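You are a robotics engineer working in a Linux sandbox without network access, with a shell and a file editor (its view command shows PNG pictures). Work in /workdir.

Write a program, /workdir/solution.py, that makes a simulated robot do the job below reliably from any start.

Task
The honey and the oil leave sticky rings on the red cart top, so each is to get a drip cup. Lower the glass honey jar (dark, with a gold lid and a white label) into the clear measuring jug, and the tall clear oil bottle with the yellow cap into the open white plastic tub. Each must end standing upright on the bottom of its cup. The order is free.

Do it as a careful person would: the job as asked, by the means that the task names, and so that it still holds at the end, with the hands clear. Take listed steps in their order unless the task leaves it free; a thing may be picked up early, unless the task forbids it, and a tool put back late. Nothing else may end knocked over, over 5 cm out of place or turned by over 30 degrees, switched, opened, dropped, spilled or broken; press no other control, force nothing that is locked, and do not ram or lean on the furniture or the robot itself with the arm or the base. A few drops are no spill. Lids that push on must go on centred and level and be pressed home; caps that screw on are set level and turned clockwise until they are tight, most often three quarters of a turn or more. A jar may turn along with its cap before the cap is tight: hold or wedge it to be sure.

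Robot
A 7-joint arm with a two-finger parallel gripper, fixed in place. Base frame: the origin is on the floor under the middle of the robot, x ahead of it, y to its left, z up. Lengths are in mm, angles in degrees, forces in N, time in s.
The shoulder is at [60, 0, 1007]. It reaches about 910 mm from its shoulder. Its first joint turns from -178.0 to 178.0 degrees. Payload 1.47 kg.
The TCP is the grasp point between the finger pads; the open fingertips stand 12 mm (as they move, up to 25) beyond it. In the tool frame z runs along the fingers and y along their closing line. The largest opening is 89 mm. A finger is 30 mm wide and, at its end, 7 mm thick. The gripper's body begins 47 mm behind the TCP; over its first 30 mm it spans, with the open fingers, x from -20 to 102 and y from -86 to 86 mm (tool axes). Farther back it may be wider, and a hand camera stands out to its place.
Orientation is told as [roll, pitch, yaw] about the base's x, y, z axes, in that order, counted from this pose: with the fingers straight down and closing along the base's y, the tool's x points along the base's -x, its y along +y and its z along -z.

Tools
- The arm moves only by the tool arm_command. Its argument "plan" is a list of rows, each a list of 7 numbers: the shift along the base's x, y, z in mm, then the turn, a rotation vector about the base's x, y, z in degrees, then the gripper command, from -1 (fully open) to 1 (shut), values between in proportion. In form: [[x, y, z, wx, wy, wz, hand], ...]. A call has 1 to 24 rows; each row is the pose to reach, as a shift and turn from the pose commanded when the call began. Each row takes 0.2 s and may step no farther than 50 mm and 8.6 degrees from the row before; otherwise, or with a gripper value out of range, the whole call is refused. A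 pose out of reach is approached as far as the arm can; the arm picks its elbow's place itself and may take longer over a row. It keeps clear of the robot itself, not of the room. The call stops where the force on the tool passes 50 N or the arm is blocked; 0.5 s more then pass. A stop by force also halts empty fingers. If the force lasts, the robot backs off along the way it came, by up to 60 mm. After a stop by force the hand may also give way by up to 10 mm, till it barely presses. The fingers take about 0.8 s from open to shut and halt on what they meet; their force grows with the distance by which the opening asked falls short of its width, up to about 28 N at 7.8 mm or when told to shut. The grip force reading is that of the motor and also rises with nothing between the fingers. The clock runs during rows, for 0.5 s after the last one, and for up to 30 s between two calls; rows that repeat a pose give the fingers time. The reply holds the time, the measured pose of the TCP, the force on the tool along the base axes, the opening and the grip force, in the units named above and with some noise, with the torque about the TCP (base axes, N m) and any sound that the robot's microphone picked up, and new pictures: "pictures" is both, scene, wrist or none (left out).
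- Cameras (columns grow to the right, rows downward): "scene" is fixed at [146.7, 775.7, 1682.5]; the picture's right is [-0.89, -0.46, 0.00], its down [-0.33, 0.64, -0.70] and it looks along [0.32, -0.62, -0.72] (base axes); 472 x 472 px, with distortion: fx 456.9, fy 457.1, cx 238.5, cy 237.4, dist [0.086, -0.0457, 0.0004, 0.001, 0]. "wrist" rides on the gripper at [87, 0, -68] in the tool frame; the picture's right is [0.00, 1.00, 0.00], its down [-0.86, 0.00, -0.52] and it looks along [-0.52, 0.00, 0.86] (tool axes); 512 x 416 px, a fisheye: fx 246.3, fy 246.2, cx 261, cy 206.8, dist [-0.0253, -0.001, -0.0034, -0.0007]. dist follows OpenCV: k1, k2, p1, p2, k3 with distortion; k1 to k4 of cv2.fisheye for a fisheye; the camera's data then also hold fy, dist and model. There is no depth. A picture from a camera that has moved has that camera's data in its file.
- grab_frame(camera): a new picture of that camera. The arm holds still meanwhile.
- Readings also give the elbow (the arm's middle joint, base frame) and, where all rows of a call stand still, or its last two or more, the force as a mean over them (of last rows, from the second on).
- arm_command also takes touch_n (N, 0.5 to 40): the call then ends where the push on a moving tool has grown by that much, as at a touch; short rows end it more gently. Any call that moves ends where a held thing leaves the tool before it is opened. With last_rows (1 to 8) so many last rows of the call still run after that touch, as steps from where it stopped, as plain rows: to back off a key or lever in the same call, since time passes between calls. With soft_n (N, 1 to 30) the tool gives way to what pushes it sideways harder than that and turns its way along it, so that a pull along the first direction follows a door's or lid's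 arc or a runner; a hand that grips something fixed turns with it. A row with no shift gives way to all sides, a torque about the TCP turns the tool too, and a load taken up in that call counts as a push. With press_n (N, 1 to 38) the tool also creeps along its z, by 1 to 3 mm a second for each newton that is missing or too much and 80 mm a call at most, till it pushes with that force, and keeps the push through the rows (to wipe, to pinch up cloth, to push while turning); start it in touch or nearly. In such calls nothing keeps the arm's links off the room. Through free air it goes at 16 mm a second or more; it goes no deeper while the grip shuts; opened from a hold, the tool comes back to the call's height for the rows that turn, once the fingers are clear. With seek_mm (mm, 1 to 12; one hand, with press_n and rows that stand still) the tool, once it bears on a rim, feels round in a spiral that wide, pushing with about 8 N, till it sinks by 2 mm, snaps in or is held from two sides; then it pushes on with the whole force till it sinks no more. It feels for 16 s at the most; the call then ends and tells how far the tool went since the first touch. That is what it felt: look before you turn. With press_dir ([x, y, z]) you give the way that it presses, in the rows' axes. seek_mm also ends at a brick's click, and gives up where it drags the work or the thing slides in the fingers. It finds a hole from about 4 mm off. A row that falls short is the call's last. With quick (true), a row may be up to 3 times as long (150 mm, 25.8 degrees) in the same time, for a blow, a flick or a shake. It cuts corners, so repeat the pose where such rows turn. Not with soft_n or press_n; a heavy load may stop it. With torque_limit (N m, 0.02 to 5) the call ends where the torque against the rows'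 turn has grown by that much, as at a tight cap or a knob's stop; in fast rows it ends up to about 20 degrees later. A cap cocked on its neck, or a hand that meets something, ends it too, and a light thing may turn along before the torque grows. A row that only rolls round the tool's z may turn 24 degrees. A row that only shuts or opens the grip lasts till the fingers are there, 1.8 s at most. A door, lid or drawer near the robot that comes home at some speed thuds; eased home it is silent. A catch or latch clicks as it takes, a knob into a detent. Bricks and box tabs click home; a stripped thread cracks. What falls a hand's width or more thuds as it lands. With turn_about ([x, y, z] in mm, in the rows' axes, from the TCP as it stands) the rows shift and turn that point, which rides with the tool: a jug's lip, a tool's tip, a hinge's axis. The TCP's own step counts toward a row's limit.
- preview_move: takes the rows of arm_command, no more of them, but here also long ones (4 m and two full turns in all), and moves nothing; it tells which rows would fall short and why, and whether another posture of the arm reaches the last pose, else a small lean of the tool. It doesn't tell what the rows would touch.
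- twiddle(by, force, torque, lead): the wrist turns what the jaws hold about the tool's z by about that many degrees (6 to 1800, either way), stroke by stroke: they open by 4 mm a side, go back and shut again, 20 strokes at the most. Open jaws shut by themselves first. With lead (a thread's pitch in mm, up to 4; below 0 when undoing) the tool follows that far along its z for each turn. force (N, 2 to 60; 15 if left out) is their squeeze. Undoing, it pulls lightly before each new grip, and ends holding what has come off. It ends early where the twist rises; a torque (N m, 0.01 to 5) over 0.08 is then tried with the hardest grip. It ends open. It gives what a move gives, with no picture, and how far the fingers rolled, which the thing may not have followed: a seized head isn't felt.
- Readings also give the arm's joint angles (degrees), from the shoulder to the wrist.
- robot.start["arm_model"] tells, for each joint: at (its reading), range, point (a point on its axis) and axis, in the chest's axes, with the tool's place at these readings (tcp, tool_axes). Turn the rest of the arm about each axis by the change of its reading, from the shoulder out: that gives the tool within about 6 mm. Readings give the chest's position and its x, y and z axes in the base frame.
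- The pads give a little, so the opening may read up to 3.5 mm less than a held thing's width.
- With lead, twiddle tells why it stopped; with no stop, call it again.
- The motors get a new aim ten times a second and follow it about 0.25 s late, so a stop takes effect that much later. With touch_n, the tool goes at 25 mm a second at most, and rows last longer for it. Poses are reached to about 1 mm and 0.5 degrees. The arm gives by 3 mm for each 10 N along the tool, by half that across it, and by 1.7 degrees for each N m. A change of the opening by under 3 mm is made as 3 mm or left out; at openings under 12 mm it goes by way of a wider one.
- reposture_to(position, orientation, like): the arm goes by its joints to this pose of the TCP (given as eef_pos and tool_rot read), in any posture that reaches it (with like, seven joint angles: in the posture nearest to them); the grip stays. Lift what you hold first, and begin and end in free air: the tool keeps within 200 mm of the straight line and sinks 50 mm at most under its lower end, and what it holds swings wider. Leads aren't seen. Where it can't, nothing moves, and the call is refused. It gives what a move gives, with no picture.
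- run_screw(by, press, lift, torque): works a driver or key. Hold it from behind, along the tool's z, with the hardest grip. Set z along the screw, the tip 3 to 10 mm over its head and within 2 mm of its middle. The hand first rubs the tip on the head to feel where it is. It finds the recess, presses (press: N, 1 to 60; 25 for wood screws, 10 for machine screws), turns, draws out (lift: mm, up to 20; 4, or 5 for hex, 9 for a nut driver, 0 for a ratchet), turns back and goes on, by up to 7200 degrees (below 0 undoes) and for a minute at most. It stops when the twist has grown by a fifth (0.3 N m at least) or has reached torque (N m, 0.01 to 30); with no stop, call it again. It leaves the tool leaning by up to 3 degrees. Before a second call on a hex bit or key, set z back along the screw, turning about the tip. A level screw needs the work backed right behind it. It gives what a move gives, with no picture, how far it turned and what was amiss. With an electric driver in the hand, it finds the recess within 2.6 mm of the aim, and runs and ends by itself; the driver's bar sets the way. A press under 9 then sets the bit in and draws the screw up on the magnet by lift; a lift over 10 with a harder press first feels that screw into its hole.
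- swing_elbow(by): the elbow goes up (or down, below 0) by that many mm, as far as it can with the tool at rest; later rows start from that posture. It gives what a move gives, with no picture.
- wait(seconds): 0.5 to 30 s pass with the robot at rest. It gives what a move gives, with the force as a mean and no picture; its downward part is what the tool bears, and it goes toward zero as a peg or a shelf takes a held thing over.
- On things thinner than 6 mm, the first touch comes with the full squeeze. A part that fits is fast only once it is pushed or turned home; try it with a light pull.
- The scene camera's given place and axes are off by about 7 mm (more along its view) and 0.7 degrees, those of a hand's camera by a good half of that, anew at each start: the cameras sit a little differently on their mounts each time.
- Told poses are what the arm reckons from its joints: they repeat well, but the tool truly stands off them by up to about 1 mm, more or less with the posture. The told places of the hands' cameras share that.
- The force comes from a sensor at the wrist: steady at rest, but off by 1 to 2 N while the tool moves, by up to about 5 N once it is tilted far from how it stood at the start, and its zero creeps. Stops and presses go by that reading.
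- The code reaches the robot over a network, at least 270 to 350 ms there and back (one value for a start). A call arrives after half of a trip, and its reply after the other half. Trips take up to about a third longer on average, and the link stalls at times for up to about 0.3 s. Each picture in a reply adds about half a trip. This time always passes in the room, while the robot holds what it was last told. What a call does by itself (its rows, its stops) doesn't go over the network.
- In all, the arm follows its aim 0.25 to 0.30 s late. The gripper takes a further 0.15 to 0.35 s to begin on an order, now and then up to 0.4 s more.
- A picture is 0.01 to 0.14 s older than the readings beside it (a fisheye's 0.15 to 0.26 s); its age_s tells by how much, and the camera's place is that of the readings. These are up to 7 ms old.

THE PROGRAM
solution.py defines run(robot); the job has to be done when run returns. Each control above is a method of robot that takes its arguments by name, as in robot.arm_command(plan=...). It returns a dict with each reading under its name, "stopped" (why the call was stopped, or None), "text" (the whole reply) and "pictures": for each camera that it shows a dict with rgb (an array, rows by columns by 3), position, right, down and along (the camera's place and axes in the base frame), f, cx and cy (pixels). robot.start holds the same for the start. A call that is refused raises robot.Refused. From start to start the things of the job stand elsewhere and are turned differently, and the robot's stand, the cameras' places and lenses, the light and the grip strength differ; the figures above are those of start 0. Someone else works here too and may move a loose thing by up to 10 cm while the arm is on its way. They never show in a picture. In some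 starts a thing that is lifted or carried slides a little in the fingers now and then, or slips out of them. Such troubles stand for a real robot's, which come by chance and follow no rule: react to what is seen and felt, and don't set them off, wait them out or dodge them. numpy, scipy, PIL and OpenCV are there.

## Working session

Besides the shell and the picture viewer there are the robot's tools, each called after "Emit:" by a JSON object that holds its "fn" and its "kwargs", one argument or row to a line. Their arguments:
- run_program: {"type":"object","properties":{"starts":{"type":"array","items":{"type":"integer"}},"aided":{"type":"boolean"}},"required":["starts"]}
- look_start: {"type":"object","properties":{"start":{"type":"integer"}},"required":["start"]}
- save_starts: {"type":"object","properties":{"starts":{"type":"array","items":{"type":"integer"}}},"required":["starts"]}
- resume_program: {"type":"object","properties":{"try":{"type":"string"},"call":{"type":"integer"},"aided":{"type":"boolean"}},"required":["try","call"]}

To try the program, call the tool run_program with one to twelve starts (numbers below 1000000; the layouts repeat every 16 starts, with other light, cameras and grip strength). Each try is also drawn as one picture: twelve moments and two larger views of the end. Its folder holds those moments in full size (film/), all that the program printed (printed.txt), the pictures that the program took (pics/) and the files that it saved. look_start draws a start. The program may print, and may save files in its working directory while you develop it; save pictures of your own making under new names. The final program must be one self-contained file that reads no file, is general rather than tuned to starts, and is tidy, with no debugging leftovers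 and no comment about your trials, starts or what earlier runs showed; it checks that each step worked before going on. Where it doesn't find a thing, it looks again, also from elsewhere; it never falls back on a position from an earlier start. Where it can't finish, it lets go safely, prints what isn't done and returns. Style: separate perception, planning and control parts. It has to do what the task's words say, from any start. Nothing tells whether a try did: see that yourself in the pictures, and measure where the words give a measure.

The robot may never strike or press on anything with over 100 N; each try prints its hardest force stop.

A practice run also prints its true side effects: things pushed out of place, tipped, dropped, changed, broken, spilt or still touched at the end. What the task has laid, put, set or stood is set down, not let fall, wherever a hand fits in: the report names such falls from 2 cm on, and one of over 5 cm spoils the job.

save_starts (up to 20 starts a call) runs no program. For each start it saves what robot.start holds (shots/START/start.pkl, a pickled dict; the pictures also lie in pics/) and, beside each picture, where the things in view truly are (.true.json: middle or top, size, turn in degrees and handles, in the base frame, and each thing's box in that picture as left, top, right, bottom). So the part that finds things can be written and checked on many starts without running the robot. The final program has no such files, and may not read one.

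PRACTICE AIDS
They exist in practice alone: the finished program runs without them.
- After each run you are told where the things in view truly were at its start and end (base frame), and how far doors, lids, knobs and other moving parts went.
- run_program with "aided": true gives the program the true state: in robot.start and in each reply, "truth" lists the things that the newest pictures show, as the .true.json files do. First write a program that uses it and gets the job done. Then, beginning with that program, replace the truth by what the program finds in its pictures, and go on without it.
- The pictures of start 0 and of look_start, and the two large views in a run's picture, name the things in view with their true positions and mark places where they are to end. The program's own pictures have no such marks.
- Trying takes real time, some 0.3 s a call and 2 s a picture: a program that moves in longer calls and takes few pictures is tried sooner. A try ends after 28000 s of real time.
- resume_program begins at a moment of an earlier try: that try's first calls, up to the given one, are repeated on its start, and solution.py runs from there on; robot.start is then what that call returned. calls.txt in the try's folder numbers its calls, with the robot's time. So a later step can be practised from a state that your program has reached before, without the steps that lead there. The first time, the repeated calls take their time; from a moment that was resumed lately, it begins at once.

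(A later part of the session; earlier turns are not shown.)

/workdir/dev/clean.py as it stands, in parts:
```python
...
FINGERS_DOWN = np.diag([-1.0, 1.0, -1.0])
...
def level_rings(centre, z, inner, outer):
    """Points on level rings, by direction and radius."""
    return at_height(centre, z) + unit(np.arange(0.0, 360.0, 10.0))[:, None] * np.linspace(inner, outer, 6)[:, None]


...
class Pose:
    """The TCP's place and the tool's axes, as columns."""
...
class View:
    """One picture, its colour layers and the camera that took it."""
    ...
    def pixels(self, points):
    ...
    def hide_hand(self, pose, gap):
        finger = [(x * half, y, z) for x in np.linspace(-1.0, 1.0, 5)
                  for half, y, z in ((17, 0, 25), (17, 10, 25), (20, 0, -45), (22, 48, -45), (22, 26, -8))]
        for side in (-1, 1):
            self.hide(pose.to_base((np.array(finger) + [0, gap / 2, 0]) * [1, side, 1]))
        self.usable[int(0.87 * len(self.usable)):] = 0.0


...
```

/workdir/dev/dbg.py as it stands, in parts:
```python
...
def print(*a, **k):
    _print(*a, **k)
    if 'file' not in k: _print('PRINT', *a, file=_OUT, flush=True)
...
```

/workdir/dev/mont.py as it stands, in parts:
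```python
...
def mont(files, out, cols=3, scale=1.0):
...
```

```bash
cd /workdir && sed -n 165,300p runs/012_start126/trace.txt | grep -v grab_frame | cut -c1-190; sed -n 690,716p runs/012_start126/trace.txt | grep -v grab_frame | cut -c1-190
```

```text
>> locate  white tub
   #99 arm_command n=3 t=192.1 p=[276.9, 191.7, 1200.7] F=[1.0, 1.1, -0.6] gap=88.3 q=[4, -64, 14, 134, 29, 77, -27] 
   #101 arm_command n=6 t=194.6 p=[207.9, 296.0, 1199.5] F=[0.7, 0.9, -0.7] gap=88.3 q=[14, -60, 21, 131, 38, 77, -33] 
   #103 arm_command n=6 t=197.2 p=[85.1, 288.5, 1199.6] F=[0.6, 0.4, -1.7] gap=88.3 q=[28, -69, 18, 132, 41, 87, -39] 
<< confirm  white tub  -> True [217.3 312.8] last [217.3 312.6] q=0.78 d=1.61 n=5
<< confirm  white tub  -> True [217.4 312.8] last [217.5 313. ] q=1.00 d=0.65 n=6
<< confirm  white tub  -> True [217.5 312.8] last [217.8 312.7] q=0.97 d=1.16 n=7
<< locate -> None 
>> locate  oil bottle
   #105 arm_command n=10 t=200.6 p=[211.0, 488.2, 1249.8] F=[0.5, 0.9, -1.2] gap=88.3 q=[4, -28, 48, 99, 34, 67, -22] 
   #107 arm_command n=6 t=203.1 p=[331.2, 480.5, 1248.5] F=[0.7, 1.3, -0.8] gap=88.3 q=[-10, -17, 58, 93, 22, 62, -14] 
   #109 arm_command n=6 t=205.7 p=[401.1, 380.7, 1249.3] F=[0.9, 1.0, -0.8] gap=88.3 q=[-9, -24, 42, 100, 26, 64, -18] 
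<< confirm  oil bottle  -> True [381.2 567.1] last [382.3 567.2] q=0.66 d=1.41 n=5
<< confirm  oil bottle  -> True [381.3 567.7] last [381.3 567.9] q=1.00 d=0.56 n=6
<< confirm  oil bottle  -> True [381.3 567.8] last [381.4 568.2] q=0.93 d=0.83 n=7
<< locate -> None 
<< plan_cap_grasp [381.3 567.8] [217.6 312.9] -> Grasp([381.3 567.8] sw=0 lean=45) 
>> pick  Grasp([381.3 567.8] sw=0 lean=45)
   #111 arm_command n=6 t=208.3 p=[338.0, 491.8, 1208.7] F=[1.0, 0.9, -1.0] gap=88.3 q=[-3, -23, 53, 110, 34, 42, -22] 
   #112 arm_command n=3 t=210.2 p=[338.1, 491.5, 1208.8] F=[1.1, 1.1, -1.1] gap=69.6 q=[-3, -24, 53, 110, 34, 42, -22] 
<< confirm  oil bottle  -> True [381.7 567.8] last [382.2 568. ] q=1.00 d=0.54 n=8
   #114 arm_command n=11 t=213.8 p=[356.3, 523.1, 1174.1] F=[1.2, 1.0, -1.3] gap=69.6 q=[-11, -15, 65, 109, 27, 34, -18] 
<< confirm  oil bottle  -> True [381.7 567.5] last [381.7 567.2] q=0.99 d=0.48 n=9
   #116 arm_command n=13 t=217.8 p=[377.2, 559.7, 1131.4] F=[1.6, 1.1, -1.1] gap=69.6 q=[-48, -10, 105, 106, 21, 27, -15] 
<< confirm  oil bottle  -> True [381.8 567.7] last [381.9 567.9] q=0.94 d=0.45 n=10
   #118 wait n=0 t=219.7 p=[376.9, 559.7, 1131.1] F=[1.4, 1.0, -1.1] gap=69.6 q=[-48, -10, 105, 106, 21, 27, -15] 
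   #119 arm_command n=3 t=222.7 p=[376.7, 559.8, 1130.4] F=[0.9, 0.8, -1.0] gap=31.6 q=[-48, -10, 105, 107, 21, 27, -15] 
      TRUTH bot [382.0, 568.0, 1012.0, -96.0] [82.0, 82.0, 265.0]
   #120 arm_command n=5 t=224.5 p=[377.5, 559.1, 1149.4] F=[1.2, 1.1, -10.3] gap=31.6 q=[-47, -10, 103, 104, 20, 30, -13] 
   #121 wait n=0 t=225.8 p=[377.5, 559.2, 1149.4] F=[1.1, 1.1, -10.4] gap=31.6 q=[-47, -10, 103, 104, 20, 30, -13] 
      TRUTH bot [380.0, 567.0, 993.0, -90.0] [82.0, 82.0, 265.0]
   #122 arm_command n=16 t=228.2 p=[377.3, 559.9, 1208.3] F=[0.9, 1.7, -1.4] gap=0.0 q=[-47, -10, 101, 95, 19, 39, -12] stopped in row 8: the held thing left the tool; the commanded pose is 
PRINT oil bottle: the arm stopped: stopped in row 8: the held thing left the tool; the commanded pose is now the measured one
>> recover 
   #123 arm_command n=3 t=231.1 p=[377.4, 559.6, 1207.4] F=[1.2, 0.8, -1.1] gap=36.8 q=[-47, -10, 101, 95, 19, 39, -12] 
   #124 arm_command n=8 t=233.6 p=[338.1, 491.7, 1208.6] F=[0.8, 1.5, -1.1] gap=36.8 q=[-2, -23, 52, 110, 34, 42, -23] 
   #125 arm_command n=3 t=235.9 p=[338.2, 491.7, 1208.7] F=[0.9, 1.5, -1.1] gap=88.8 q=[-3, -23, 52, 110, 34, 42, -23] 
<< recover -> None 
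>> locate  white tub
   #126 arm_command n=13 t=239.3 p=[276.6, 192.3, 1199.9] F=[0.9, 0.9, -0.9] gap=88.8 q=[5, -63, 14, 134, 28, 77, -26] 
   #128 arm_command n=6 t=241.9 p=[208.7, 295.9, 1200.2] F=[0.8, 0.8, -0.8] gap=88.8 q=[15, -60, 21, 131, 37, 76, -31] 
   #130 arm_command n=6 t=244.4 p=[85.6, 289.0, 1199.7] F=[0.4, 0.4, -1.2] gap=88.8 q=[28, -68, 18, 132, 41, 86, -38] 
<< confirm  white tub  -> True [217.7 312.8] last [217.9 312.6] q=0.75 d=1.65 n=8
<< confirm  white tub  -> True [217.7 312.8] last [217.9 312.7] q=1.00 d=0.65 n=9
<< confirm  white tub  -> True [217.7 312.8] last [218. 313.] q=0.97 d=1.13 n=10
<< locate -> None 
>> locate  oil bottle
   #132 arm_command n=10 t=247.9 p=[212.5, 489.6, 1249.2] F=[0.5, 0.9, -1.0] gap=88.8 q=[2, -29, 49, 99, 36, 68, -23] 
   #134 arm_command n=6 t=250.5 p=[332.9, 480.6, 1249.3] F=[0.3, 1.1, -1.0] gap=88.8 q=[-14, -19, 60, 92, 26, 63, -16] 
   #136 arm_command n=6 t=253.0 p=[401.3, 381.2, 1248.8] F=[0.9, 0.6, -0.7] gap=88.8 q=[-13, -25, 45, 100, 28, 65, -18] 
<< confirm  oil bottle  -> True [381.7 567.6] last [380.3 565.5] q=0.72 d=1.21 n=11
<< confirm  oil bottle  -> True [381.4 567.3] last [379.1 566.3] q=1.00 d=0.56 n=12
<< confirm  oil bottle  -> True [381.2 567.3] last [378.8 567.1] q=1.00 d=0.75 n=13
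<< locate -> None 
<< plan_cap_grasp [381.2 567.3] [217.8 312.8] -> Grasp([381.2 567.3] sw=0 lean=45) 
>> pick  Grasp([381.2 567.3] sw=0 lean=45)
   #138 arm_command n=6 t=255.8 p=[337.7, 492.3, 1208.8] F=[1.0, 1.0, -1.1] gap=88.8 q=[-7, -25, 55, 109, 37, 44, -24] 
   #139 arm_command n=3 t=257.9 p=[338.0, 492.0, 1209.1] F=[1.1, 0.9, -1.2] gap=70.0 q=[-7, -25, 55, 109, 37, 44, -24] 
<< confirm  oil bottle  -> True [380.9 567.2] last [379.2 566.4] q=1.00 d=0.54 n=14
   #141 arm_command n=10 t=261.3 p=[357.8, 521.4, 1173.6] F=[2.4, 0.4, -1.0] gap=70.0 q=[-15, -18, 67, 109, 33, 36, -22] 
<< confirm  oil bottle  -> True [380.5 567.2] last [378.7 566.3] q=0.99 d=0.48 n=15
   #143 arm_command n=12 t=265.1 p=[374.3, 559.9, 1131.0] F=[1.3, 1.3, -0.8] gap=70.0 q=[-44, -14, 99, 107, 28, 28, -18] 
<< confirm  oil bottle  -> True [380.2 567.2] last [378.6 567. ] q=0.98 d=0.42 n=16
   #145 wait n=0 t=267.1 p=[374.0, 559.9, 1130.7] F=[1.1, 1.1, -1.0] gap=70.0 q=[-43, -13, 99, 107, 28, 28, -18] 
   #146 arm_command n=3 t=269.4 p=[374.0, 559.9, 1130.8] F=[1.4, 0.8, -0.9] gap=31.6 q=[-43, -13, 99, 107, 28, 27, -18] 
      TRUTH bot [380.0, 566.0, 1011.0, -90.0] [82.0, 82.0, 265.0]
   #147 arm_command n=5 t=272.1 p=[375.9, 559.2, 1149.6] F=[1.0, 1.0, -10.4] gap=31.6 q=[-43, -13, 98, 104, 26, 31, -17] 
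   #148 wait n=0 t=273.4 p=[375.9, 559.2, 1149.6] F=[1.0, 1.1, -10.5] gap=31.6 q=[-43, -13, 98, 104, 26, 31, -17] 
      TRUTH bot [384.0, 564.0, 994.0, -97.0] [82.0, 82.0, 265.0]
   #149 arm_command n=16 t=275.9 p=[376.2, 559.9, 1233.2] F=[1.2, 1.0, -0.9] gap=0.0 q=[-48, -15, 98, 89, 25, 45, -15] stopped in row 9: the held thing left the tool; the commanded pose is 
PRINT oil bottle: the arm stopped: stopped in row 9: the held thing left the tool; the commanded pose is now the measured one
>> recover 
      TRUTH bot [377.0, 566.0, 993.0, -97.0] [82.0, 82.0, 265.0]
   #150 arm_command n=3 t=278.8 p=[376.4, 559.8, 1232.3] F=[1.5, 1.0, -1.1] gap=36.8 q=[-47, -15, 98, 89, 25, 45, -15] 
   #151 arm_command n=3 t=281.0 p=[376.5, 559.8, 1232.4] F=[1.3, 0.9, -1.1] gap=88.8 q=[-47, -15, 98, 89, 25, 45, -15] 
<< recover -> None 
>> locate  white tub
   #152 arm_command n=15 t=284.9 p=[276.5, 191.9, 1200.0] F=[1.2, 1.1, -0.3] gap=88.8 q=[1, -64, 14, 134, 30, 78, -29] 
   #154 arm_command n=6 t=287.5 p=[208.3, 296.0, 1199.8] F=[0.9, 0.5, -1.1] gap=88.8 q=[11, -60, 22, 130, 39, 79, -34] 
   #156 arm_command n=6 t=290.0 p=[86.2, 288.2, 1200.0] F=[0.3, 0.6, -1.2] gap=88.8 q=[25, -69, 18, 132, 43, 89, -40] 
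<< confirm  white tub  -> True [217.5 312.8] last [217.6 312.4] q=0.80 d=1.52 n=11
<< confirm  white tub  -> True [217.6 312.9] last [217.6 312.9] q=1.00 d=0.65 n=12
<< confirm  white tub  -> True [217.5 312.9] last [217.4 312.9] q=0.97 d=1.13 n=13
<< locate -> None 
>> locate  oil bottle
   #158 arm_command n=10 t=293.5 p=[210.3, 489.0, 1249.0] F=[0.3, 0.4, -1.3] gap=88.8 q=[1, -29, 50, 98, 36, 69, -23] 
   #160 arm_command n=6 t=296.1 p=[331.5, 479.9, 1248.9] F=[1.3, 0.7, -1.1] gap=88.8 q=[-14, -20, 59, 93, 26, 63, -16] 
   #162 arm_command n=6 t=298.6 p=[400.2, 381.3, 1249.4] F=[1.3, 0.9, -0.4] gap=88.8 q=[-13, -25, 45, 100, 28, 65, -19] 
<< confirm  oil bottle  -> True [380.1 567.1] last [378.5 564.1] q=0.72 d=1.21 n=17
<< confirm  oil bottle  -> True [377.4 565.1] last [377.4 565.1] q=0.99 d=0.57 n=1
<< confirm  oil bottle  -> True [377.3 565.2] last [377.2 565.3] q=0.94 d=0.81 n=2
<< locate -> None 
<< plan_cap_grasp [377.3 565.2] [217.6 312.8] -> Grasp([377.3 565.2] sw=0 lean=45) 
>> pick  Grasp([377.3 565.2] sw=0 lean=45)
   #164 arm_command n=6 t=301.4 p=[334.3, 490.3, 1208.5] F=[1.6, 0.8, -1.4] gap=88.8 q=[-6, -26, 54, 110, 38, 44, -24] 
   #165 arm_command n=3 t=303.5 p=[334.3, 490.1, 1208.6] F=[1.2, 0.9, -0.9] gap=70.0 q=[-6, -26, 54, 110, 38, 44, -25] 
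<< confirm  oil bottle  -> True [377.4 565.2] last [377.6 565.2] q=1.00 d=0.54 n=3
   #167 arm_command n=10 t=306.9 p=[351.9, 519.3, 1174.0] F=[1.5, 0.8, -1.1] gap=70.0 q=[-15, -20, 66, 109, 34, 37, -23] 
<< confirm  oil bottle  -> True [377.8 565.3] last [378.5 565.6] q=1.00 d=0.47 n=4
   #169 arm_command n=13 t=311.0 p=[373.7, 558.1, 1131.2] F=[1.0, 0.8, -0.8] gap=70.0 q=[-42, -13, 98, 107, 28, 28, -20] 
<< confirm  oil bottle  -> True [377.7 565.2] last [377.4 565.1] q=0.96 d=0.44 n=5
   #171 wait n=0 t=312.8 p=[373.6, 558.0, 1131.0] F=[1.0, 1.0, -1.3] gap=70.0 q=[-42, -13, 98, 107, 28, 28, -20] 
   #172 arm_command n=3 t=315.1 p=[373.7, 558.1, 1131.1] F=[-0.2, 1.6, -0.7] gap=31.6 q=[-42, -13, 98, 107, 28, 28, -20] 
      TRUTH bot [378.0, 563.0, 1011.0, -97.0] [82.0, 82.0, 265.0]
   #173 arm_command n=5 t=317.7 p=[373.5, 556.6, 1148.9] F=[1.2, 0.9, -10.6] gap=31.6 q=[-40, -13, 95, 105, 26, 31, -18] 
   #174 wait n=0 t=319.0 p=[373.5, 556.6, 1148.9] F=[1.2, 0.9, -10.4] gap=31.6 q=[-40, -13, 95, 105, 26, 31, -18] 
      TRUTH bot [378.0, 565.0, 1153.0, -96.0] [82.0, 82.0, 265.0]
   #175 arm_command n=16 t=323.0 p=[373.3, 558.4, 1291.5] F=[1.2, 0.8, -10.5] gap=31.6 q=[-57, -18, 102, 76, 28, 56, -14] 
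<< pick -> None 
<< locate -> None 
<< plan_cap_grasp [381.7 573.5] [217.9 312.9] -> Grasp([381.7 573.5] sw=0 lean=45) 
>> pick  Grasp([381.7 573.5] sw=0 lean=45)
   #388 arm_command n=6 t=722.5 p=[339.4, 498.1, 1208.4] F=[1.5, 0.5, -2.3] gap=88.8 q=[-7, -24, 56, 108, 36, 43, -23] 
   #389 arm_command n=3 t=724.6 p=[339.3, 497.9, 1208.5] F=[1.5, 1.0, -2.4] gap=69.6 q=[-7, -24, 56, 108, 36, 43, -23] 
<< confirm  oil bottle  -> True [382.  573.5] last [382.3 573.5] q=0.98 d=0.56 n=4
   #391 arm_command n=10 t=728.0 p=[356.4, 528.1, 1173.8] F=[1.5, 0.6, -2.3] gap=69.6 q=[-17, -17, 70, 108, 30, 35, -20] 
<< confirm  oil bottle  -> True [382.  573.3] last [382. 573.] q=1.00 d=0.47 n=5
   #393 arm_command n=13 t=732.0 p=[378.3, 565.6, 1130.8] F=[1.2, 0.7, -2.2] gap=69.6 q=[-49, -14, 104, 105, 29, 29, -20] 
<< confirm  oil bottle  -> True [381.9 573.4] last [381.6 573.5] q=0.98 d=0.42 n=6
   #395 wait n=0 t=733.9 p=[378.1, 565.5, 1130.7] F=[1.4, 0.7, -2.2] gap=69.6 q=[-49, -14, 104, 105, 29, 29, -20] 
   #396 arm_command n=3 t=736.2 p=[377.8, 565.6, 1130.8] F=[0.5, 1.2, -1.7] gap=31.6 q=[-49, -14, 104, 105, 29, 29, -20] 
   #397 arm_command n=5 t=738.0 p=[377.5, 565.3, 1148.6] F=[0.5, 0.7, -5.2] gap=31.6 q=[-48, -14, 102, 102, 28, 31, -18] 
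   #398 wait n=0 t=739.4 p=[377.3, 565.5, 1148.6] F=[0.8, 0.7, -5.8] gap=31.6 q=[-48, -14, 102, 102, 28, 31, -18] 
PRINT oil bottle: the hand does not bear the weight of the oil bottle
>> recover 
>> set_down  Pose([ 377.5  565.3 1131.2] sw=0 lean=45) 70.0
   #399 arm_command n=22 t=741.6 p=[377.0, 566.0, 1148.2] F=[0.5, 1.6, -2.7] gap=31.6 q=[-47, -14, 102, 103, 28, 31, -18] stopped in row 7: the force on the tool changed by as much as was as
   #400 arm_command n=3 t=743.7 p=[376.9, 566.0, 1148.1] F=[1.2, 0.5, -2.1] gap=70.0 q=[-46, -15, 101, 103, 27, 30, -17] 
   #401 arm_command n=11 t=746.7 p=[337.3, 497.6, 1225.8] F=[1.4, 0.4, -2.4] gap=70.0 q=[-6, -23, 55, 106, 34, 45, -22] 
   #402 arm_command n=3 t=748.5 p=[337.5, 497.6, 1225.8] F=[1.3, 0.4, -2.5] gap=88.8 q=[-6, -23, 55, 106, 34, 45, -22] 
<< set_down -> None 
<< recover -> None 
PRINT Not done: the oil bottle is not in the white tub.
```

```bash
cd /workdir && cat > /tmp/g.py <<'E'
import pickle,sys,numpy as np
for s in (11,126,118,114,116,122,112,115):
    L=pickle.load(open(f'runs/012_start{s}/calls.pkl','rb'))
    print('==',s, 'min elbow z',min(r['elbow'][2] for n,k,r in L if 'elbow' in r))
    out=[]
    for i,(n,k,r) in enumerate(L):
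        if n=='wait' and 25<r['finger_gap']<40:
            nxt=L[i+1][2]
            out.append(f"#{i} gap={r['finger_gap']} gf={r['grasp_force']} F={r['ft_force']} T={r['wrist_torque']} next: {str(nxt.get('stopped'))[:30]}")
    print('\n'.join(out))
E
python /tmp/g.py
```

```text
== 11 min elbow z 1098.1
#116 gap=31.7 gf=26.6 F=[0.0, 1.3, -8.9] T=[-0.15, 0.12, -0.15] next: None
#172 gap=31.7 gf=26.7 F=[-0.2, 1.6, -8.8] T=[-0.14, 0.12, -0.17] next: None
#228 gap=31.7 gf=27.1 F=[-0.4, 2.0, -9.1] T=[-0.18, 0.07, -0.19] next: stopped in row 5: the held thi
#255 gap=31.7 gf=27.4 F=[0.1, 1.8, -9.2] T=[-0.19, 0.1, -0.18] next: stopped in row 8: the held thi
== 126 min elbow z 1157.0
#121 gap=31.6 gf=28.0 F=[1.1, 1.1, -10.4] T=[-0.11, 0.09, 0.03] next: stopped in row 8: the held thi
#148 gap=31.6 gf=27.7 F=[1.0, 1.1, -10.5] T=[-0.08, 0.06, 0.01] next: stopped in row 9: the held thi
#174 gap=31.6 gf=28.3 F=[1.2, 0.9, -10.4] T=[-0.07, 0.1, 0.05] next: None
#230 gap=31.6 gf=27.9 F=[1.6, 0.6, -11.1] T=[0.01, 0.11, 0.09] next: None
#286 gap=31.6 gf=27.7 F=[1.5, 0.5, -10.9] T=[-0.02, 0.1, 0.08] next: None
#342 gap=31.6 gf=28.0 F=[1.9, 0.7, -11.0] T=[-0.01, 0.15, 0.11] next: None
#398 gap=31.6 gf=28.3 F=[0.8, 0.7, -5.8] T=[0.15, 0.08, 0.09] next: stopped in row 7: the force on
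== 118 min elbow z 1150.2
#206 gap=32.1 gf=28.3 F=[-0.4, 0.6, -9.7] T=[-0.08, -0.01, -0.08] next: None
#262 gap=31.5 gf=28.1 F=[0.3, 0.3, -9.6] T=[-0.06, 0.07, 0.0] next: None
#318 gap=31.5 gf=27.7 F=[-0.2, 0.3, -9.1] T=[-0.09, 0.04, -0.05] next: None
#374 gap=31.5 gf=28.7 F=[-0.1, 0.1, -9.2] T=[-0.08, 0.04, -0.02] next: None
#430 gap=31.5 gf=27.8 F=[-0.5, 0.4, -9.0] T=[-0.14, 0.02, -0.08] next: None
#486 gap=31.5 gf=27.7 F=[-1.1, 0.3, -8.6] T=[-0.15, -0.01, -0.12] next: None
#542 gap=31.5 gf=27.6 F=[-0.5, 0.7, -8.6] T=[-0.19, 0.04, -0.1] next: stopped in row 8: the held thi
== 114 min elbow z 1178.8
#82 gap=31.9 gf=27.7 F=[0.4, -1.3, -8.1] T=[-0.06, 0.17, 0.11] next: None
#138 gap=31.9 gf=27.9 F=[0.4, -1.2, -8.0] T=[-0.07, 0.18, 0.09] next: None
#194 gap=31.9 gf=27.5 F=[0.1, -1.2, -8.1] T=[-0.06, 0.15, 0.08] next: None
#250 gap=31.9 gf=27.2 F=[0.2, -1.3, -7.7] T=[-0.09, 0.17, 0.09] next: None
#306 gap=31.7 gf=28.0 F=[0.3, -1.3, -8.3] T=[-0.01, 0.14, 0.1] next: None
#362 gap=31.7 gf=27.6 F=[0.3, -1.3, -8.3] T=[-0.03, 0.16, 0.1] next: None
#418 gap=31.7 gf=28.0 F=[-0.1, -1.6, -8.1] T=[-0.02, 0.12, 0.09] next: None
== 116 min elbow z 1185.1
#119 gap=31.9 gf=26.0 F=[0.1, 0.0, -8.9] T=[-0.09, 0.1, 0.01] next: None
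#175 gap=31.9 gf=28.0 F=[0.4, 0.1, -8.9] T=[-0.09, 0.12, 0.03] next: None
#231 gap=31.9 gf=27.9 F=[0.1, 0.1, -8.9] T=[-0.08, 0.09, 0.01] next: None
#287 gap=31.9 gf=28.0 F=[0.1, 0.2, -9.0] T=[-0.07, 0.1, 0.0] next: None
#343 gap=31.9 gf=28.0 F=[0.4, 0.4, -8.6] T=[-0.14, 0.14, 0.01] next: None
#399 gap=31.9 gf=27.9 F=[0.4, 0.2, -8.7] T=[-0.09, 0.14, 0.03] next: None
#455 gap=31.9 gf=27.5 F=[0.5, 0.4, -8.5] T=[-0.12, 0.18, 0.03] next: None
== 122 min elbow z 1181.8
#139 gap=31.8 gf=22.7 F=[-0.2, 0.5, -10.0] T=[-0.06, -0.03, -0.05] next: None
== 112 min elbow z 1192.0
#119 gap=31.9 gf=27.5 F=[-0.3, 0.2, -9.4] T=[-0.08, 0.02, -0.05] next: None
== 115 min elbow z 1172.0
#119 gap=32.0 gf=27.3 F=[-0.4, -0.3, -10.1] T=[0.03, 0.0, -0.03] next: None
```

```bash
cd /workdir && cat > /tmp/g2.py <<'E'
import pickle,sys,numpy as np,glob
for d in sorted(glob.glob('runs/01[12]_*')):
    L=pickle.load(open(d+'/calls.pkl','rb'))
    print('==',d)
    seq=[];cur=None
    for i,(n,k,r) in enumerate(L):
        if 'eef_pos' not in r: continue
        g=r['finger_gap']
        name='sunflower oil bottle' if 28<g<35 else 'honey jar' if (57<g<61 or 66<g<69.3) and r['grasp_force']>15 else None
        if name is None:
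            if cur: print('  ',cur[0][:5],cur[1],np.round(seq[0],1),'range',np.round(np.min(seq,0)-seq[0],1),np.round(np.max(seq,0)-seq[0],1))
            cur=None;seq=[];continue
        t=[t for t in r.get('truth',[]) if t['name']==name]
        if not t: continue
        if cur is None: cur=(name,i)
        c=np.array(t[0]['centre']);p=np.array(r['eef_pos'])
        seq.append([np.linalg.norm((c-p)[:2]),(c-p)[2]])
E
python /tmp/g2.py; ls runs/012_start118/pics | head -80 | tr '\n' ' '; sed -n 95,135p runs/012_start118/trace.txt | cut -c1-170
```

```text
== runs/011_start17
   honey 43 [  3.6 -60.7] range [-0.8 -0.7] [0.  0.3]
   sunfl 82 [   9.3 -138.3] range [-0.6 -0.6] [1.8 0. ]
== runs/012_start11
   honey 40 [  0.7 -14.8] range [-0.4 -0.4] [0.3 0.2]
   honey 75 [  2.1 -61. ] range [-0.7 -0.1] [0.2 0.6]
   sunfl 114 [   8.3 -138.8] range [ 0.  -1.3] [2.5 0. ]
   sunfl 170 [   8.6 -138.7] range [-1.  -0.9] [0.7 0.1]
   sunfl 226 [   8.7 -138.7] range [ 0.  -0.4] [0.4 0. ]
   sunfl 253 [   7.8 -138.4] range [-1.9 -0.6] [0. 0.]
== runs/012_start112
   honey 43 [  0.8 -14.1] range [-0.4 -0.1] [0.  0.7]
   honey 78 [  1.4 -61.2] range [-0.1 -0.6] [1.  0.3]
   sunfl 117 [   9.7 -138.6] range [-0.1 -1.1] [1.8 0. ]
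== runs/012_start114
   honey 41 [  1.  -61.8] range [-0.6 -0.2] [0.  0.7]
   sunfl 80 [  13.5 -138.2] range [-2.3 -0.8] [0.  0.5]
   sunfl 136 [  12.4 -138.7] range [-4.  -0.6] [0.  0.5]
   sunfl 192 [  11.8 -139. ] range [-1.5 -0.7] [0.  0.4]
   sunfl 248 [  10.9 -138.4] range [ 0.  -0.5] [2.6 0.7]
   sunfl 304 [  12.3 -138.4] range [-2.5 -0.4] [0.8 0.5]
   sunfl 360 [  12.9 -138.4] range [-1.6 -2.5] [1.6 0.1]
   sunfl 416 [  12.2 -139.1] range [-0.8 -3.3] [1.5 0. ]
== runs/012_start115
   honey 43 [  0.9 -14.5] range [-0.4 -0.2] [0.1 0.5]
   honey 78 [  0.7 -60.8] range [-0.6 -0.3] [0.3 0.3]
   sunfl 117 [  10.1 -138.8] range [-1.7 -0.8] [0.  0.3]
== runs/012_start116
   honey 43 [  1.3 -13.7] range [-0.3 -0.2] [0.3 0.4]
   honey 78 [  1.8 -61.9] range [ 0.  -0.1] [1.1 0.8]
   sunfl 117 [  10.5 -138.2] range [-1.1 -0.8] [1.1 0.3]
   sunfl 173 [  10.4 -138.1] range [-1.9 -0.8] [0.  0.1]
   sunfl 229 [   8.7 -138.1] range [-1.5 -0.8] [1.2 0. ]
   sunfl 285 [  10.3 -138.2] range [-1.5 -0.8] [0.8 0. ]
   sunfl 341 [   9.8 -138.8] range [-1.2 -1. ] [1.6 0.1]
   sunfl 397 [  10.4 -138. ] range [-1.4 -0.8] [0.3 0.1]
   sunfl 453 [   9.9 -138.1] range [-2.3 -0.8] [0.  0.1]
== runs/012_start118
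   sunfl 204 [  11.7 -138.9] range [-2.9 -0.9] [0.  0.3]
   sunfl 260 [  10.8 -138.2] range [ 0.  -0.5] [1.7 0.4]
   sunfl 316 [  11.3 -138.5] range [-1.7 -0.7] [0.1 0.3]
   sunfl 372 [  10.4 -138. ] range [-1.2 -0.8] [1.  0.4]
   sunfl 428 [  11.8 -138.9] range [-2.3 -0.9] [0.4 0.3]
   sunfl 484 [  10.7 -139.3] range [-0.7 -0.4] [1.1 0.5]
   sunfl 540 [  10.5 -138.7] range [-0.6 -0.8] [0. 0.]
== runs/012_start122
   honey 42 [  0.9 -14.3] range [ -0.  -20.6] [5.7 0.5]
   honey 98 [  0.5 -61.2] range [-0.3 -0.5] [0.9 0.5]
   sunfl 137 [   9.6 -138.5] range [-1.4 -0.9] [1.1 0.2]
== runs/012_start126
   honey 45 [  1.3 -13.5] range [-0.4 -0.7] [0.5 0. ]
   honey 80 [  0.8 -60.6] range [-0.6 -0.5] [0.8 0.4]
   sunfl 119 [  10.6 -137.4] range [-1.6  0. ] [0. 0.]
   sunfl 146 [   8.7 -137.8] range [-0.7 -0.8] [0. 0.]
   sunfl 172 [   9.  -138.1] range [-1.7 -1.4] [1.1 0.2]
   sunfl 228 [  10.  -138.6] range [-0.2 -0.9] [2.9 0.1]
   sunfl 284 [   9.5 -137.9] range [-0.8 -1.4] [2.1 0.1]
   sunfl 340 [  10.3 -137.4] range [-1.6 -0.8] [2.6 0.2]
   sunfl 396 [   9.4 -137.8] range [ -1.3 -17.8] [0. 0.]
000_scene.json 000_scene.png 000_wrist.json 000_wrist.png 008_wrist.json 008_wrist.png 010_wrist.json 010_wrist.png 012_wrist.json 012_wrist.png 015_wrist.json 015_wrist.png 017_wrist.json 017_wrist.png 020_wrist.json 020_wrist.png 022_wrist.json 022_wrist.png 024_wrist.json 024_wrist.png 027_wrist.json 027_wrist.png 029_wrist.json 029_wrist.png 032_wrist.json 032_wrist.png 034_wrist.json 034_wrist.png 037_wrist.json 037_wrist.png 039_wrist.json 039_wrist.png 046_wrist.json 046_wrist.png 049_wrist.json 049_wrist.png 051_wrist.json 051_wrist.png 068_wrist.json 068_wrist.png 070_wrist.json 070_wrist.png 073_wrist.json 073_wrist.png 075_wrist.json 075_wrist.png 077_wrist.json 077_wrist.png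 080_wrist.json 080_wrist.png 082_wrist.json 082_wrist.png 085_wrist.json 085_wrist.png 087_wrist.json 087_wrist.png 091_wrist.json 091_wrist.png 094_wrist.json 094_wrist.png 096_wrist.json 096_wrist.png 101_wrist.json 101_wrist.png 104_wrist.json 104_wrist.png 106_wrist.json 106_wrist.png 108_wrist.json 108_wrist.png 111_wrist.json 111_wrist.png 113_wrist.json 113_wrist.png 117_wrist.json 117_wrist.png 119_wrist.json 119_wrist.png 122_wrist.json 122_wrist.png    #60 arm_command n=6 t=106.1 p=[385.1, 156.9, 1199.7] F=[0.0, -0.2, -0.2] gap=88.8 q=[31, -47, -3, 131, -4, 61, 4] 
   #61 grab_frame {'camera': 'wrist'}
   #62 arm_command n=6 t=108.7 p=[284.8, 227.1, 1200.1] F=[0.1, 0.2, -0.1] gap=88.8 q=[43, -54, 1, 134, 2, 66, -1] 
   #63 grab_frame {'camera': 'wrist'}
<< confirm  measuring jug  -> True [402.9 164.4] last [402.7 164.8] q=0.75 d=1.59 n=11
<< confirm  measuring jug  -> True [402.9 164.4] last [403.  164.4] q=0.83 d=0.80 n=12
<< confirm  measuring jug  -> True [402.9 164.4] last [403.2 164.4] q=0.74 d=1.66 n=13
<< locate -> None 
>> locate  honey jar
   #64 arm_command n=9 t=111.9 p=[463.3, 125.0, 1200.4] F=[-0.1, 0.2, -0.2] gap=88.8 q=[27, -35, -7, 124, -6, 56, 4] 
   #65 grab_frame {'camera': 'wrist'}
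   #66 arm_command n=6 t=114.4 p=[521.4, 18.0, 1198.8] F=[0.4, -0.2, -0.7] gap=88.8 q=[20, -28, -13, 119, -11, 54, 8] 
   #67 grab_frame {'camera': 'wrist'}
   #68 arm_command n=6 t=116.9 p=[471.0, -92.2, 1200.3] F=[0.3, -0.3, -0.3] gap=88.8 q=[10, -37, -15, 124, -16, 57, 12] 
   #69 grab_frame {'camera': 'wrist'}
<< confirm  honey jar  -> True [541.4  19.7] last [541.5  20.5] q=0.92 d=1.07 n=4
<< confirm  honey jar  -> True [541.5  19.8] last [541.5  20.2] q=0.97 d=0.69 n=5
<< confirm  honey jar  -> True [541.4  19.8] last [540.7  18.7] q=0.88 d=1.04 n=6
<< locate -> None 
<< plan_lid_grasp  [541.4  19.8] [402.9 164.5] 222.0 -> (Grasp([541.4  19.8] sw=-75 lean=0) 30.0) 
>> pick  Grasp([541.4  19.8] sw=-75 lean=0)
   #70 arm_command n=15 t=122.5 p=[542.1, 20.4, 1128.3] F=[-0.3, -0.2, -0.3] gap=88.8 q=[4, 2, -1, 88, 0, 90, 75] 
   #71 arm_command n=3 t=124.3 p=[541.8, 21.1, 1128.3] F=[0.5, -0.3, -0.1] gap=75.9 q=[4, 2, -1, 88, 0, 90, 75] 
   #72 grab_frame {'camera': 'wrist'}
<< confirm  honey jar  -> True [541.3  18.4] last [541.7  18. ] q=0.83 d=0.77 n=7
   #73 arm_command n=20 t=129.8 p=[541.4, 18.0, 1028.8] F=[0.4, 0.1, 0.2] gap=75.9 q=[4, 1, -1, 106, 0, 74, 75] 
   #74 grab_frame {'camera': 'wrist'}
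<< confirm  honey jar  -> True [541.1  18.2] last [541.2  17.6] q=0.73 d=0.84 n=8
   #75 arm_command n=13 t=134.0 p=[540.9, 18.2, 967.9] F=[-0.9, -0.5, -0.1] gap=75.9 q=[4, 2, -1, 114, 0, 63, 75] 
   #76 grab_frame {'camera': 'wrist'}
<< confirm  honey jar  -> False [541.1  18.2] last [541.2  17.6] q=0.73 d=0.84 n=8
PRINT honey jar: the honey jar is no longer where it was
>> recover 
   #77 arm_command n=15 t=138.3 p=[541.9, 20.5, 1129.2] F=[-0.2, -0.5, 0.2] gap=75.9 q=[4, 2, -1, 88, 0, 90, 75] 
   #78 arm_command n=3 t=140.2 p=[541.9, 20.5, 1129.1] F=[-0.2, -0.4, 0.1] gap=88.8 q=[4, 2, -1, 88, 0, 90, 75] 
<< recover -> None 
>> locate  measuring jug
   #79 arm_command n=18 t=144.6 p=[378.3, 31.8, 1199.8] F=[0.3, -0.7, -0.6] gap=88.8 q=[23, -55, -8, 133, -14, 67, 12] 
   #80 grab_frame {'camera': 'wrist'}
   #81 arm_command n=6 t=147.0 p=[384.9, 154.8, 1200.1] F=[-0.1, 0.0, -0.1] gap=88.8 q=[35, -47, -5, 131, -7, 61, 6] 
   #82 grab_frame {'camera': 'wrist'}
```

```bash
cd /workdir && sed -n 66,128p runs/012_start122/trace.txt | grep -v grab_frame | cut -c1-170; echo ...; sed -n 318,375p runs/012_start122/trace.txt | grep -v grab_frame | cut -c1-170
```

```text
<< confirm  honey jar  -> True [ 647.3 -157.4] last [ 647.1 -157.2] q=0.57 d=1.48 n=14
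   #41 wait n=0 t=71.2 p=[647.3, -158.2, 922.3] F=[-1.9, -0.3, 3.0] gap=88.8 q=[-15, 15, 8, 127, 49, -9, -44] 
   #42 arm_command n=3 t=73.3 p=[647.6, -158.2, 922.3] F=[-1.8, -1.6, 0.0] gap=67.3 q=[-14, 15, 8, 127, 49, -9, -44] 
      TRUTH jar [648.0, -158.0, 925.0, 149.0] [70.0, 70.0, 96.0]
   #43 arm_command n=4 t=75.1 p=[647.0, -157.3, 938.8] F=[-1.8, -1.5, -5.0] gap=67.3 q=[-5, 12, -3, 127, 46, -6, -41] 
   #44 wait n=0 t=76.5 p=[647.3, -157.5, 939.2] F=[-1.9, -1.5, -5.0] gap=67.3 q=[-5, 12, -3, 127, 46, -6, -41] 
<< pick -> None 
      TRUTH jar [626.0, -102.0, 908.0, 146.0] [70.0, 70.0, 96.0]
   #45 arm_command n=7 t=79.5 p=[620.0, -100.1, 942.9] F=[-1.0, -3.1, 2.8] gap=68.5 q=[-7, 6, 5, 135, 48, -9, -43] 
>> set_down  Pose([ 620. -100.  922.] sw=0 lean=45) 89.0
   #46 arm_command n=24 t=81.0 p=[619.7, -99.9, 942.9] F=[-1.5, -2.2, -1.7] gap=68.5 q=[-10, 6, 8, 135, 50, -9, -44] stopped in row 4: the force on the tool changed by as
   #47 arm_command n=3 t=83.0 p=[619.7, -100.0, 942.9] F=[-1.9, -1.5, 0.2] gap=88.8 q=[-8, 6, 7, 135, 49, -8, -43] 
   #48 arm_command n=12 t=86.5 p=[529.5, -84.3, 1034.4] F=[-1.6, -1.7, 0.1] gap=88.8 q=[10, -26, -23, 149, -33, 12, 25] 
   #49 arm_command n=5 t=88.4 p=[529.7, -84.1, 1128.7] F=[-1.7, -1.4, -0.1] gap=88.8 q=[15, -32, -22, 137, -26, 30, 19] 
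   #50 arm_command n=3 t=89.9 p=[529.7, -84.3, 1128.2] F=[-1.8, -1.4, 0.2] gap=88.8 q=[15, -32, -22, 137, -26, 30, 19] 
<< set_down -> None 
   #51 arm_command n=6 t=91.9 p=[529.6, -195.0, 1200.3] F=[-1.5, -1.3, 0.1] gap=88.8 q=[17, -22, -31, 111, -18, 54, 12] 
   #53 arm_command n=6 t=94.6 p=[601.1, -95.7, 1200.4] F=[-1.5, -1.1, 0.0] gap=88.8 q=[24, -12, -29, 104, -10, 52, 7] 
   #55 arm_command n=6 t=97.2 p=[568.0, 19.4, 1199.2] F=[-1.5, -1.1, 0.1] gap=88.8 q=[27, -20, -20, 112, -11, 52, 8] 
<< best_track (  ) honey jar 959.0 [ 620. -100.] 120.0 -> Track([ 625.4 -102.3] n=3 z=958.2 q=[np.float64(0.88), np.float64(1.0), np.float64(0.92)]) 
>> locate  measuring jug
   #57 arm_command n=7 t=99.9 p=[414.6, 15.3, 1199.9] F=[-1.4, -1.1, -0.2] gap=88.8 q=[24, -49, -11, 131, -17, 63, 14] 
   #59 arm_command n=6 t=102.6 p=[431.1, 137.2, 1200.5] F=[-0.9, -0.5, -0.3] gap=88.8 q=[35, -40, -9, 126, -11, 59, 8] 
   #61 arm_command n=6 t=105.2 p=[339.2, 219.1, 1200.2] F=[-0.7, -0.2, -0.3] gap=88.8 q=[45, -48, -4, 131, -6, 61, 5] 
<< confirm  measuring jug  -> True [449.5 144. ] last [449.4 144.4] q=0.74 d=1.56 n=12
<< confirm  measuring jug  -> True [449.4 144. ] last [449.3 144.2] q=0.81 d=0.83 n=13
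<< confirm  measuring jug  -> True [449.5 144. ] last [449.6 143.6] q=0.87 d=1.21 n=14
<< locate -> None 
>> locate  honey jar
   #63 arm_command n=13 t=109.3 p=[574.8, 17.7, 1200.5] F=[-1.2, -1.0, 0.0] gap=88.8 q=[29, -18, -22, 110, -11, 52, 7] 
   #65 arm_command n=6 t=112.0 p=[605.6, -98.8, 1199.3] F=[-1.6, -1.1, 0.1] gap=88.8 q=[23, -11, -30, 103, -8, 52, 6] 
   #67 arm_command n=6 t=114.6 p=[535.4, -197.2, 1199.5] F=[-1.4, -1.1, 0.7] gap=88.8 q=[17, -21, -32, 111, -18, 53, 12] 
<< confirm  honey jar  -> True [ 625.3 -102.2] last [ 625.1 -101.4] q=0.88 d=0.87 n=4
<< confirm  honey jar  -> True [ 625.4 -102.2] last [ 625.7 -102.1] q=0.97 d=0.68 n=5
<< confirm  honey jar  -> True [ 625.4 -102.2] last [ 625.3 -102.5] q=0.92 d=0.92 n=6
<< locate -> None 
<< plan_lid_grasp  [ 625.4 -102.2] [449.5 144. ] 236.0 -> (Grasp([ 625.4 -102.2] sw=-45 lean=0) 30.0) 
>> pick  Grasp([ 625.4 -102.2] sw=-45 lean=0)
   #69 arm_command n=11 t=119.7 p=[625.2, -102.0, 1129.6] F=[0.0, 0.1, 0.3] gap=88.8 q=[8, 28, -30, 55, 14, 100, 38] 
   #70 arm_command n=3 t=121.7 p=[625.2, -102.1, 1129.2] F=[0.1, 0.3, 0.1] gap=75.8 q=[8, 28, -30, 56, 14, 100, 38] 
<< confirm  honey jar  -> True [ 624.4 -103.8] last [ 625.2 -105. ] q=0.83 d=0.77 n=7
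   #72 arm_command n=21 t=127.4 p=[624.6, -103.1, 1028.0] F=[0.0, 0.1, 0.1] gap=75.8 q=[13, 22, -30, 82, 11, 80, 38] 
<< confirm  honey jar  -> True [ 623.8 -104.4] last [ 624.6 -105.7] q=0.72 d=0.85 n=8
   #74 arm_command n=12 t=131.4 p=[623.4, -104.7, 968.5] F=[0.1, 0.0, 0.0] gap=75.8 q=[13, 22, -29, 91, 11, 69, 37] 
<< confirm  honey jar  -> False [ 623.8 -104.4] last [ 624.6 -105.7] q=0.72 d=0.85 n=8
PRINT honey jar: the honey jar is no longer where it was
>> recover 
   #76 arm_command n=15 t=135.8 p=[625.9, -102.1, 1129.9] F=[0.0, 0.2, 0.1] gap=75.8 q=[6, 28, -28, 55, 13, 100, 39] 
   #77 arm_command n=3 t=137.6 p=[625.9, -102.1, 1130.0] F=[-0.1, 0.3, 0.1] gap=88.8 q=[6, 28, -28, 55, 13, 100, 39] 
<< recover -> None 
...
   #183 arm_command n=6 t=336.4 p=[481.2, 387.3, 1249.1] F=[-0.5, -0.1, -0.7] gap=88.8 q=[62, -4, -19, 89, -2, 60, 1] 
<< confirm  oil bottle  -> True [482.1 573.7] last [485.6 571.8] q=0.70 d=1.27 n=10
<< confirm  oil bottle  -> True [482.5 573.6] last [485.5 572.7] q=0.92 d=0.63 n=11
<< confirm  oil bottle  -> True [482.6 573.5] last [483.2 573.4] q=0.91 d=0.85 n=12
<< locate -> None 
<< plan_cap_grasp [482.6 573.5] [348.9 412. ] -> Grasp([482.6 573.5] sw=0 lean=45) 
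>> pick  Grasp([482.6 573.5] sw=0 lean=45)
   #185 arm_command n=6 t=339.2 p=[430.4, 504.5, 1209.3] F=[-0.3, 0.2, -0.3] gap=88.8 q=[66, -1, -12, 99, -1, 37, 1] 
   #186 arm_command n=3 t=341.0 p=[430.5, 504.2, 1209.2] F=[-0.2, 0.2, -0.6] gap=69.9 q=[66, -1, -12, 99, -1, 37, 1] 
<< confirm  oil bottle  -> True [482.9 573.4] last [485.2 572.5] q=0.93 d=0.59 n=13
   #188 arm_command n=11 t=344.7 p=[452.7, 531.7, 1173.6] F=[-0.2, 0.4, -0.6] gap=69.9 q=[65, 6, -12, 97, 2, 32, -1] 
<< confirm  oil bottle  -> True [483.2 573.3] last [484.7 572.2] q=0.93 d=0.52 n=14
   #190 arm_command n=12 t=348.7 p=[477.8, 565.8, 1131.5] F=[-0.3, 0.3, -0.7] gap=69.9 q=[69, 15, -17, 92, 9, 29, -6] 
<< confirm  oil bottle  -> True [483.4 573.2] last [484.4 572.4] q=0.93 d=0.45 n=15
   #192 wait n=0 t=350.6 p=[477.8, 565.6, 1131.3] F=[-0.3, 0.3, -0.9] gap=69.9 q=[69, 15, -17, 92, 9, 29, -6] 
   #193 arm_command n=3 t=352.7 p=[477.5, 565.8, 1131.4] F=[-1.2, 0.6, -0.8] gap=31.8 q=[69, 15, -17, 92, 9, 29, -6] 
   #194 arm_command n=4 t=354.5 p=[478.7, 564.3, 1159.8] F=[-0.3, 0.4, 1.5] gap=32.6 q=[68, 15, -17, 89, 9, 32, -6] 
PRINT oil bottle: the arm fell short of its goal
>> recover 
>> set_down  Pose([ 477.7  565.9 1131.2] sw=0 lean=45) 70.0
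   #195 arm_command n=3 t=356.0 p=[478.0, 565.5, 1154.4] F=[-1.1, 0.2, -1.9] gap=31.1 q=[68, 15, -17, 89, 8, 32, -5] stopped in row 3: the force on the tool changed by as
Traceback (most recent call last):
  File "solution.py", line 1004, in stand_in_cup
    if transfer() and self.stands_in_cup(kind):
       ~~~~~~~~^^
  File "solution.py", line 989, in move_bottle
    self.pick(grasp)
    ~~~~~~~~~^^^^^^^
  File "solution.py", line 1061, in g
    r = f(*a, **k)
  File "solution.py", line 886, in pick
    self.carry(grasp.pose.shifted(FETCH_LIFT * UP), 30.0)
    ~~~~~~~~~~^^^^^^^^^^^^^^^^^^^^^^^^^^^^^^^^^^^^^^^^^^^
  File "solution.py", line 865, in carry
    self.arm.move(goal, speed)
    ~~~~~~~~~~~~~^^^^^^^^^^^^^
  File "solution.py", line 741, in move
    self.check_arrival(goal, self.follow([between(start, goal, share, curved) for share in shares]))
    ~~~~~~~~~~~~~~~~~~^^^^^^^^^^^^^^^^^^^^^^^^^^^^^^^^^^^^^^^^^^^^^^^^^^^^^^^^^^^^^^^^^^^^^^^^^^^^^^
  File "solution.py", line 731, in check_arrival
    raise Trouble('the arm fell short of its goal')
<run_path>.Trouble: the arm fell short of its goal

During handling of the above exception, another exception occurred:

Traceback (most recent call last):
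  File "solution.py", line 1083, in run
    try: _run(_Proxy(robot))
         ~~~~^^^^^^^^^^^^^^^
  File "solution.py", line 1021, in run
    Job(robot).run()
    ~~~~~~~~~~~~~~^^
  File "solution.py", line 1015, in run
    done = self.stand_in_cup(kind)
```

```bash
cd /workdir && cat dev/mont.py; python - <<'E'
import cv2,numpy as np
ims=[cv2.imread(f'runs/012_start118/pics/{n:03d}_wrist.png') for n in (73,75,77)]
cv2.imwrite('w/a.png',np.hstack(ims))
E
grep -n -B1 -A1 "^ *7[2-7]" runs/012_start118/calls.txt | head -20
```

```text
import sys, cv2, numpy as np, glob
def mont(files, out, cols=3, scale=1.0):
    ims=[]
    for f in files:
        im=cv2.imread(f) if isinstance(f,str) else f
        im=cv2.resize(im,None,fx=scale,fy=scale,interpolation=cv2.INTER_CUBIC if scale>=1 else cv2.INTER_AREA)
        if isinstance(f,str): cv2.putText(im,f.split('/')[-1][:-4],(5,18),0,0.55,(0,255,0),1)
        ims.append(im)
    H=max(i.shape[0] for i in ims);W=max(i.shape[1] for i in ims)
    ims=[cv2.copyMakeBorder(i,0,H-i.shape[0],0,W-i.shape[1],0) for i in ims]
    while len(ims)%cols: ims.append(np.zeros_like(ims[0]))
    cv2.imwrite(out,np.vstack([np.hstack(ims[i:i+cols]) for i in range(0,len(ims),cols)]))
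if __name__=='__main__':
    mont(sys.argv[4:],sys.argv[1],int(sys.argv[2]),float(sys.argv[3]))
71-71 124.3 s arm_command
72:72 124.7 s grab_frame
73:73 129.8 s arm_command
74:74 130.1 s grab_frame
75:75 134.0 s arm_command
76:76 134.3 s grab_frame
77:77 138.3 s arm_command
78-78 140.2 s arm_command
```

View /workdir/w/a.png

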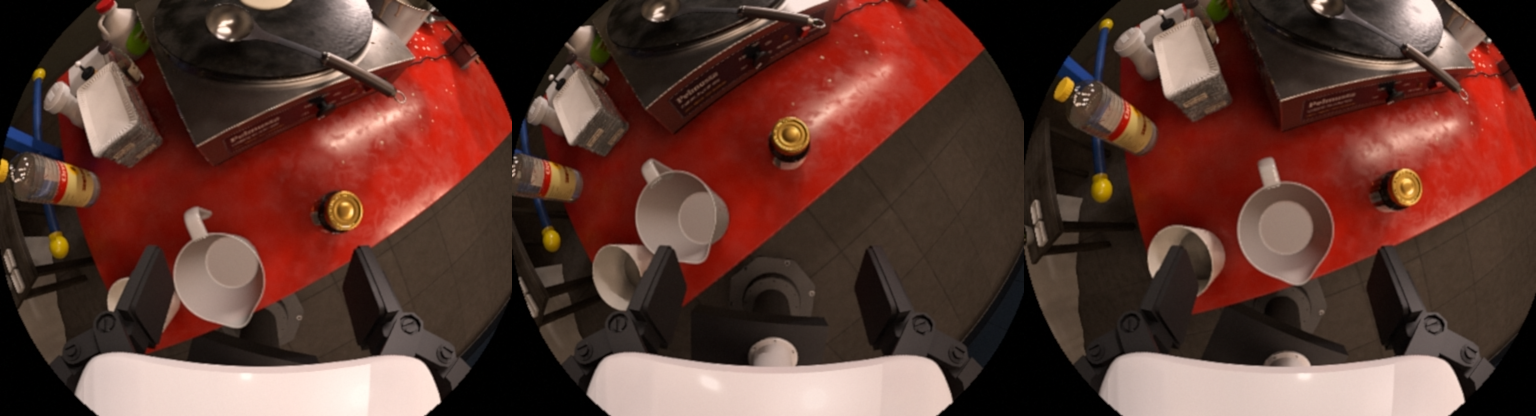

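```bash
cd /workdir && cat > dev/replay.py <<'E'
import pickle,sys,numpy as np,cv2
sys.path.insert(0,'/workdir/dev')
from clean import *
import clean
from mont import mont
def load(d): return pickle.load(open(f'/workdir/runs/{d}/calls.pkl','rb'))
def pose_of(r): return Pose(np.array(r['eef_pos'],float),Rotation.from_euler('xyz',r['tool_rot'],degrees=True).as_matrix()@FINGERS_DOWN)
def last_reading(L,i):
    while 'eef_pos' not in L[i][2]: i-=1
    return L[i][2]
def pic(L,i): return L[i][2]['pictures']['wrist']
def bgr(L,i): return np.ascontiguousarray(np.asarray(pic(L,i)['rgb'])[...,::-1].astype(np.uint8))
def view(L,i,err=None):
    r=last_reading(L,i); v=View(pic(L,i),err); v.hide_hand(pose_of(r),r['finger_gap']); return v
def truth(L,i,name):
    while True:
        for t in L[i][2].get('truth',[]) or []:
            if t['name']==name: return np.array(t['centre'],float),t['yaw']
        i-=1
E
python - <<'E'
import sys; sys.path.insert(0,'dev')
from replay import *
ims=[]
for d,ns in (('012_start118',(72,74,76)),('012_start11',(69,71,73))):
    L=load(d)
    for n in ns:
        im=bgr(L,n); v=view(L,n); c,_=truth(L,n,'honey jar')
        im[v.usable<0.5]//=2
        im=cv2.resize(im[100:360,130:390],None,fx=2,fy=2,interpolation=cv2.INTER_CUBIC)
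        for z in (959,945):
            for p in v.pixels(level_rings(c,z,29.4,29.4)[:,0]): cv2.circle(im,tuple(((p-[130,100])*2+0.5).round().astype(int)),1,(0,255,0),-1)
        ims.append(im)
mont(ims,'w/a.png',3)
E
```

```text
(no output)
```

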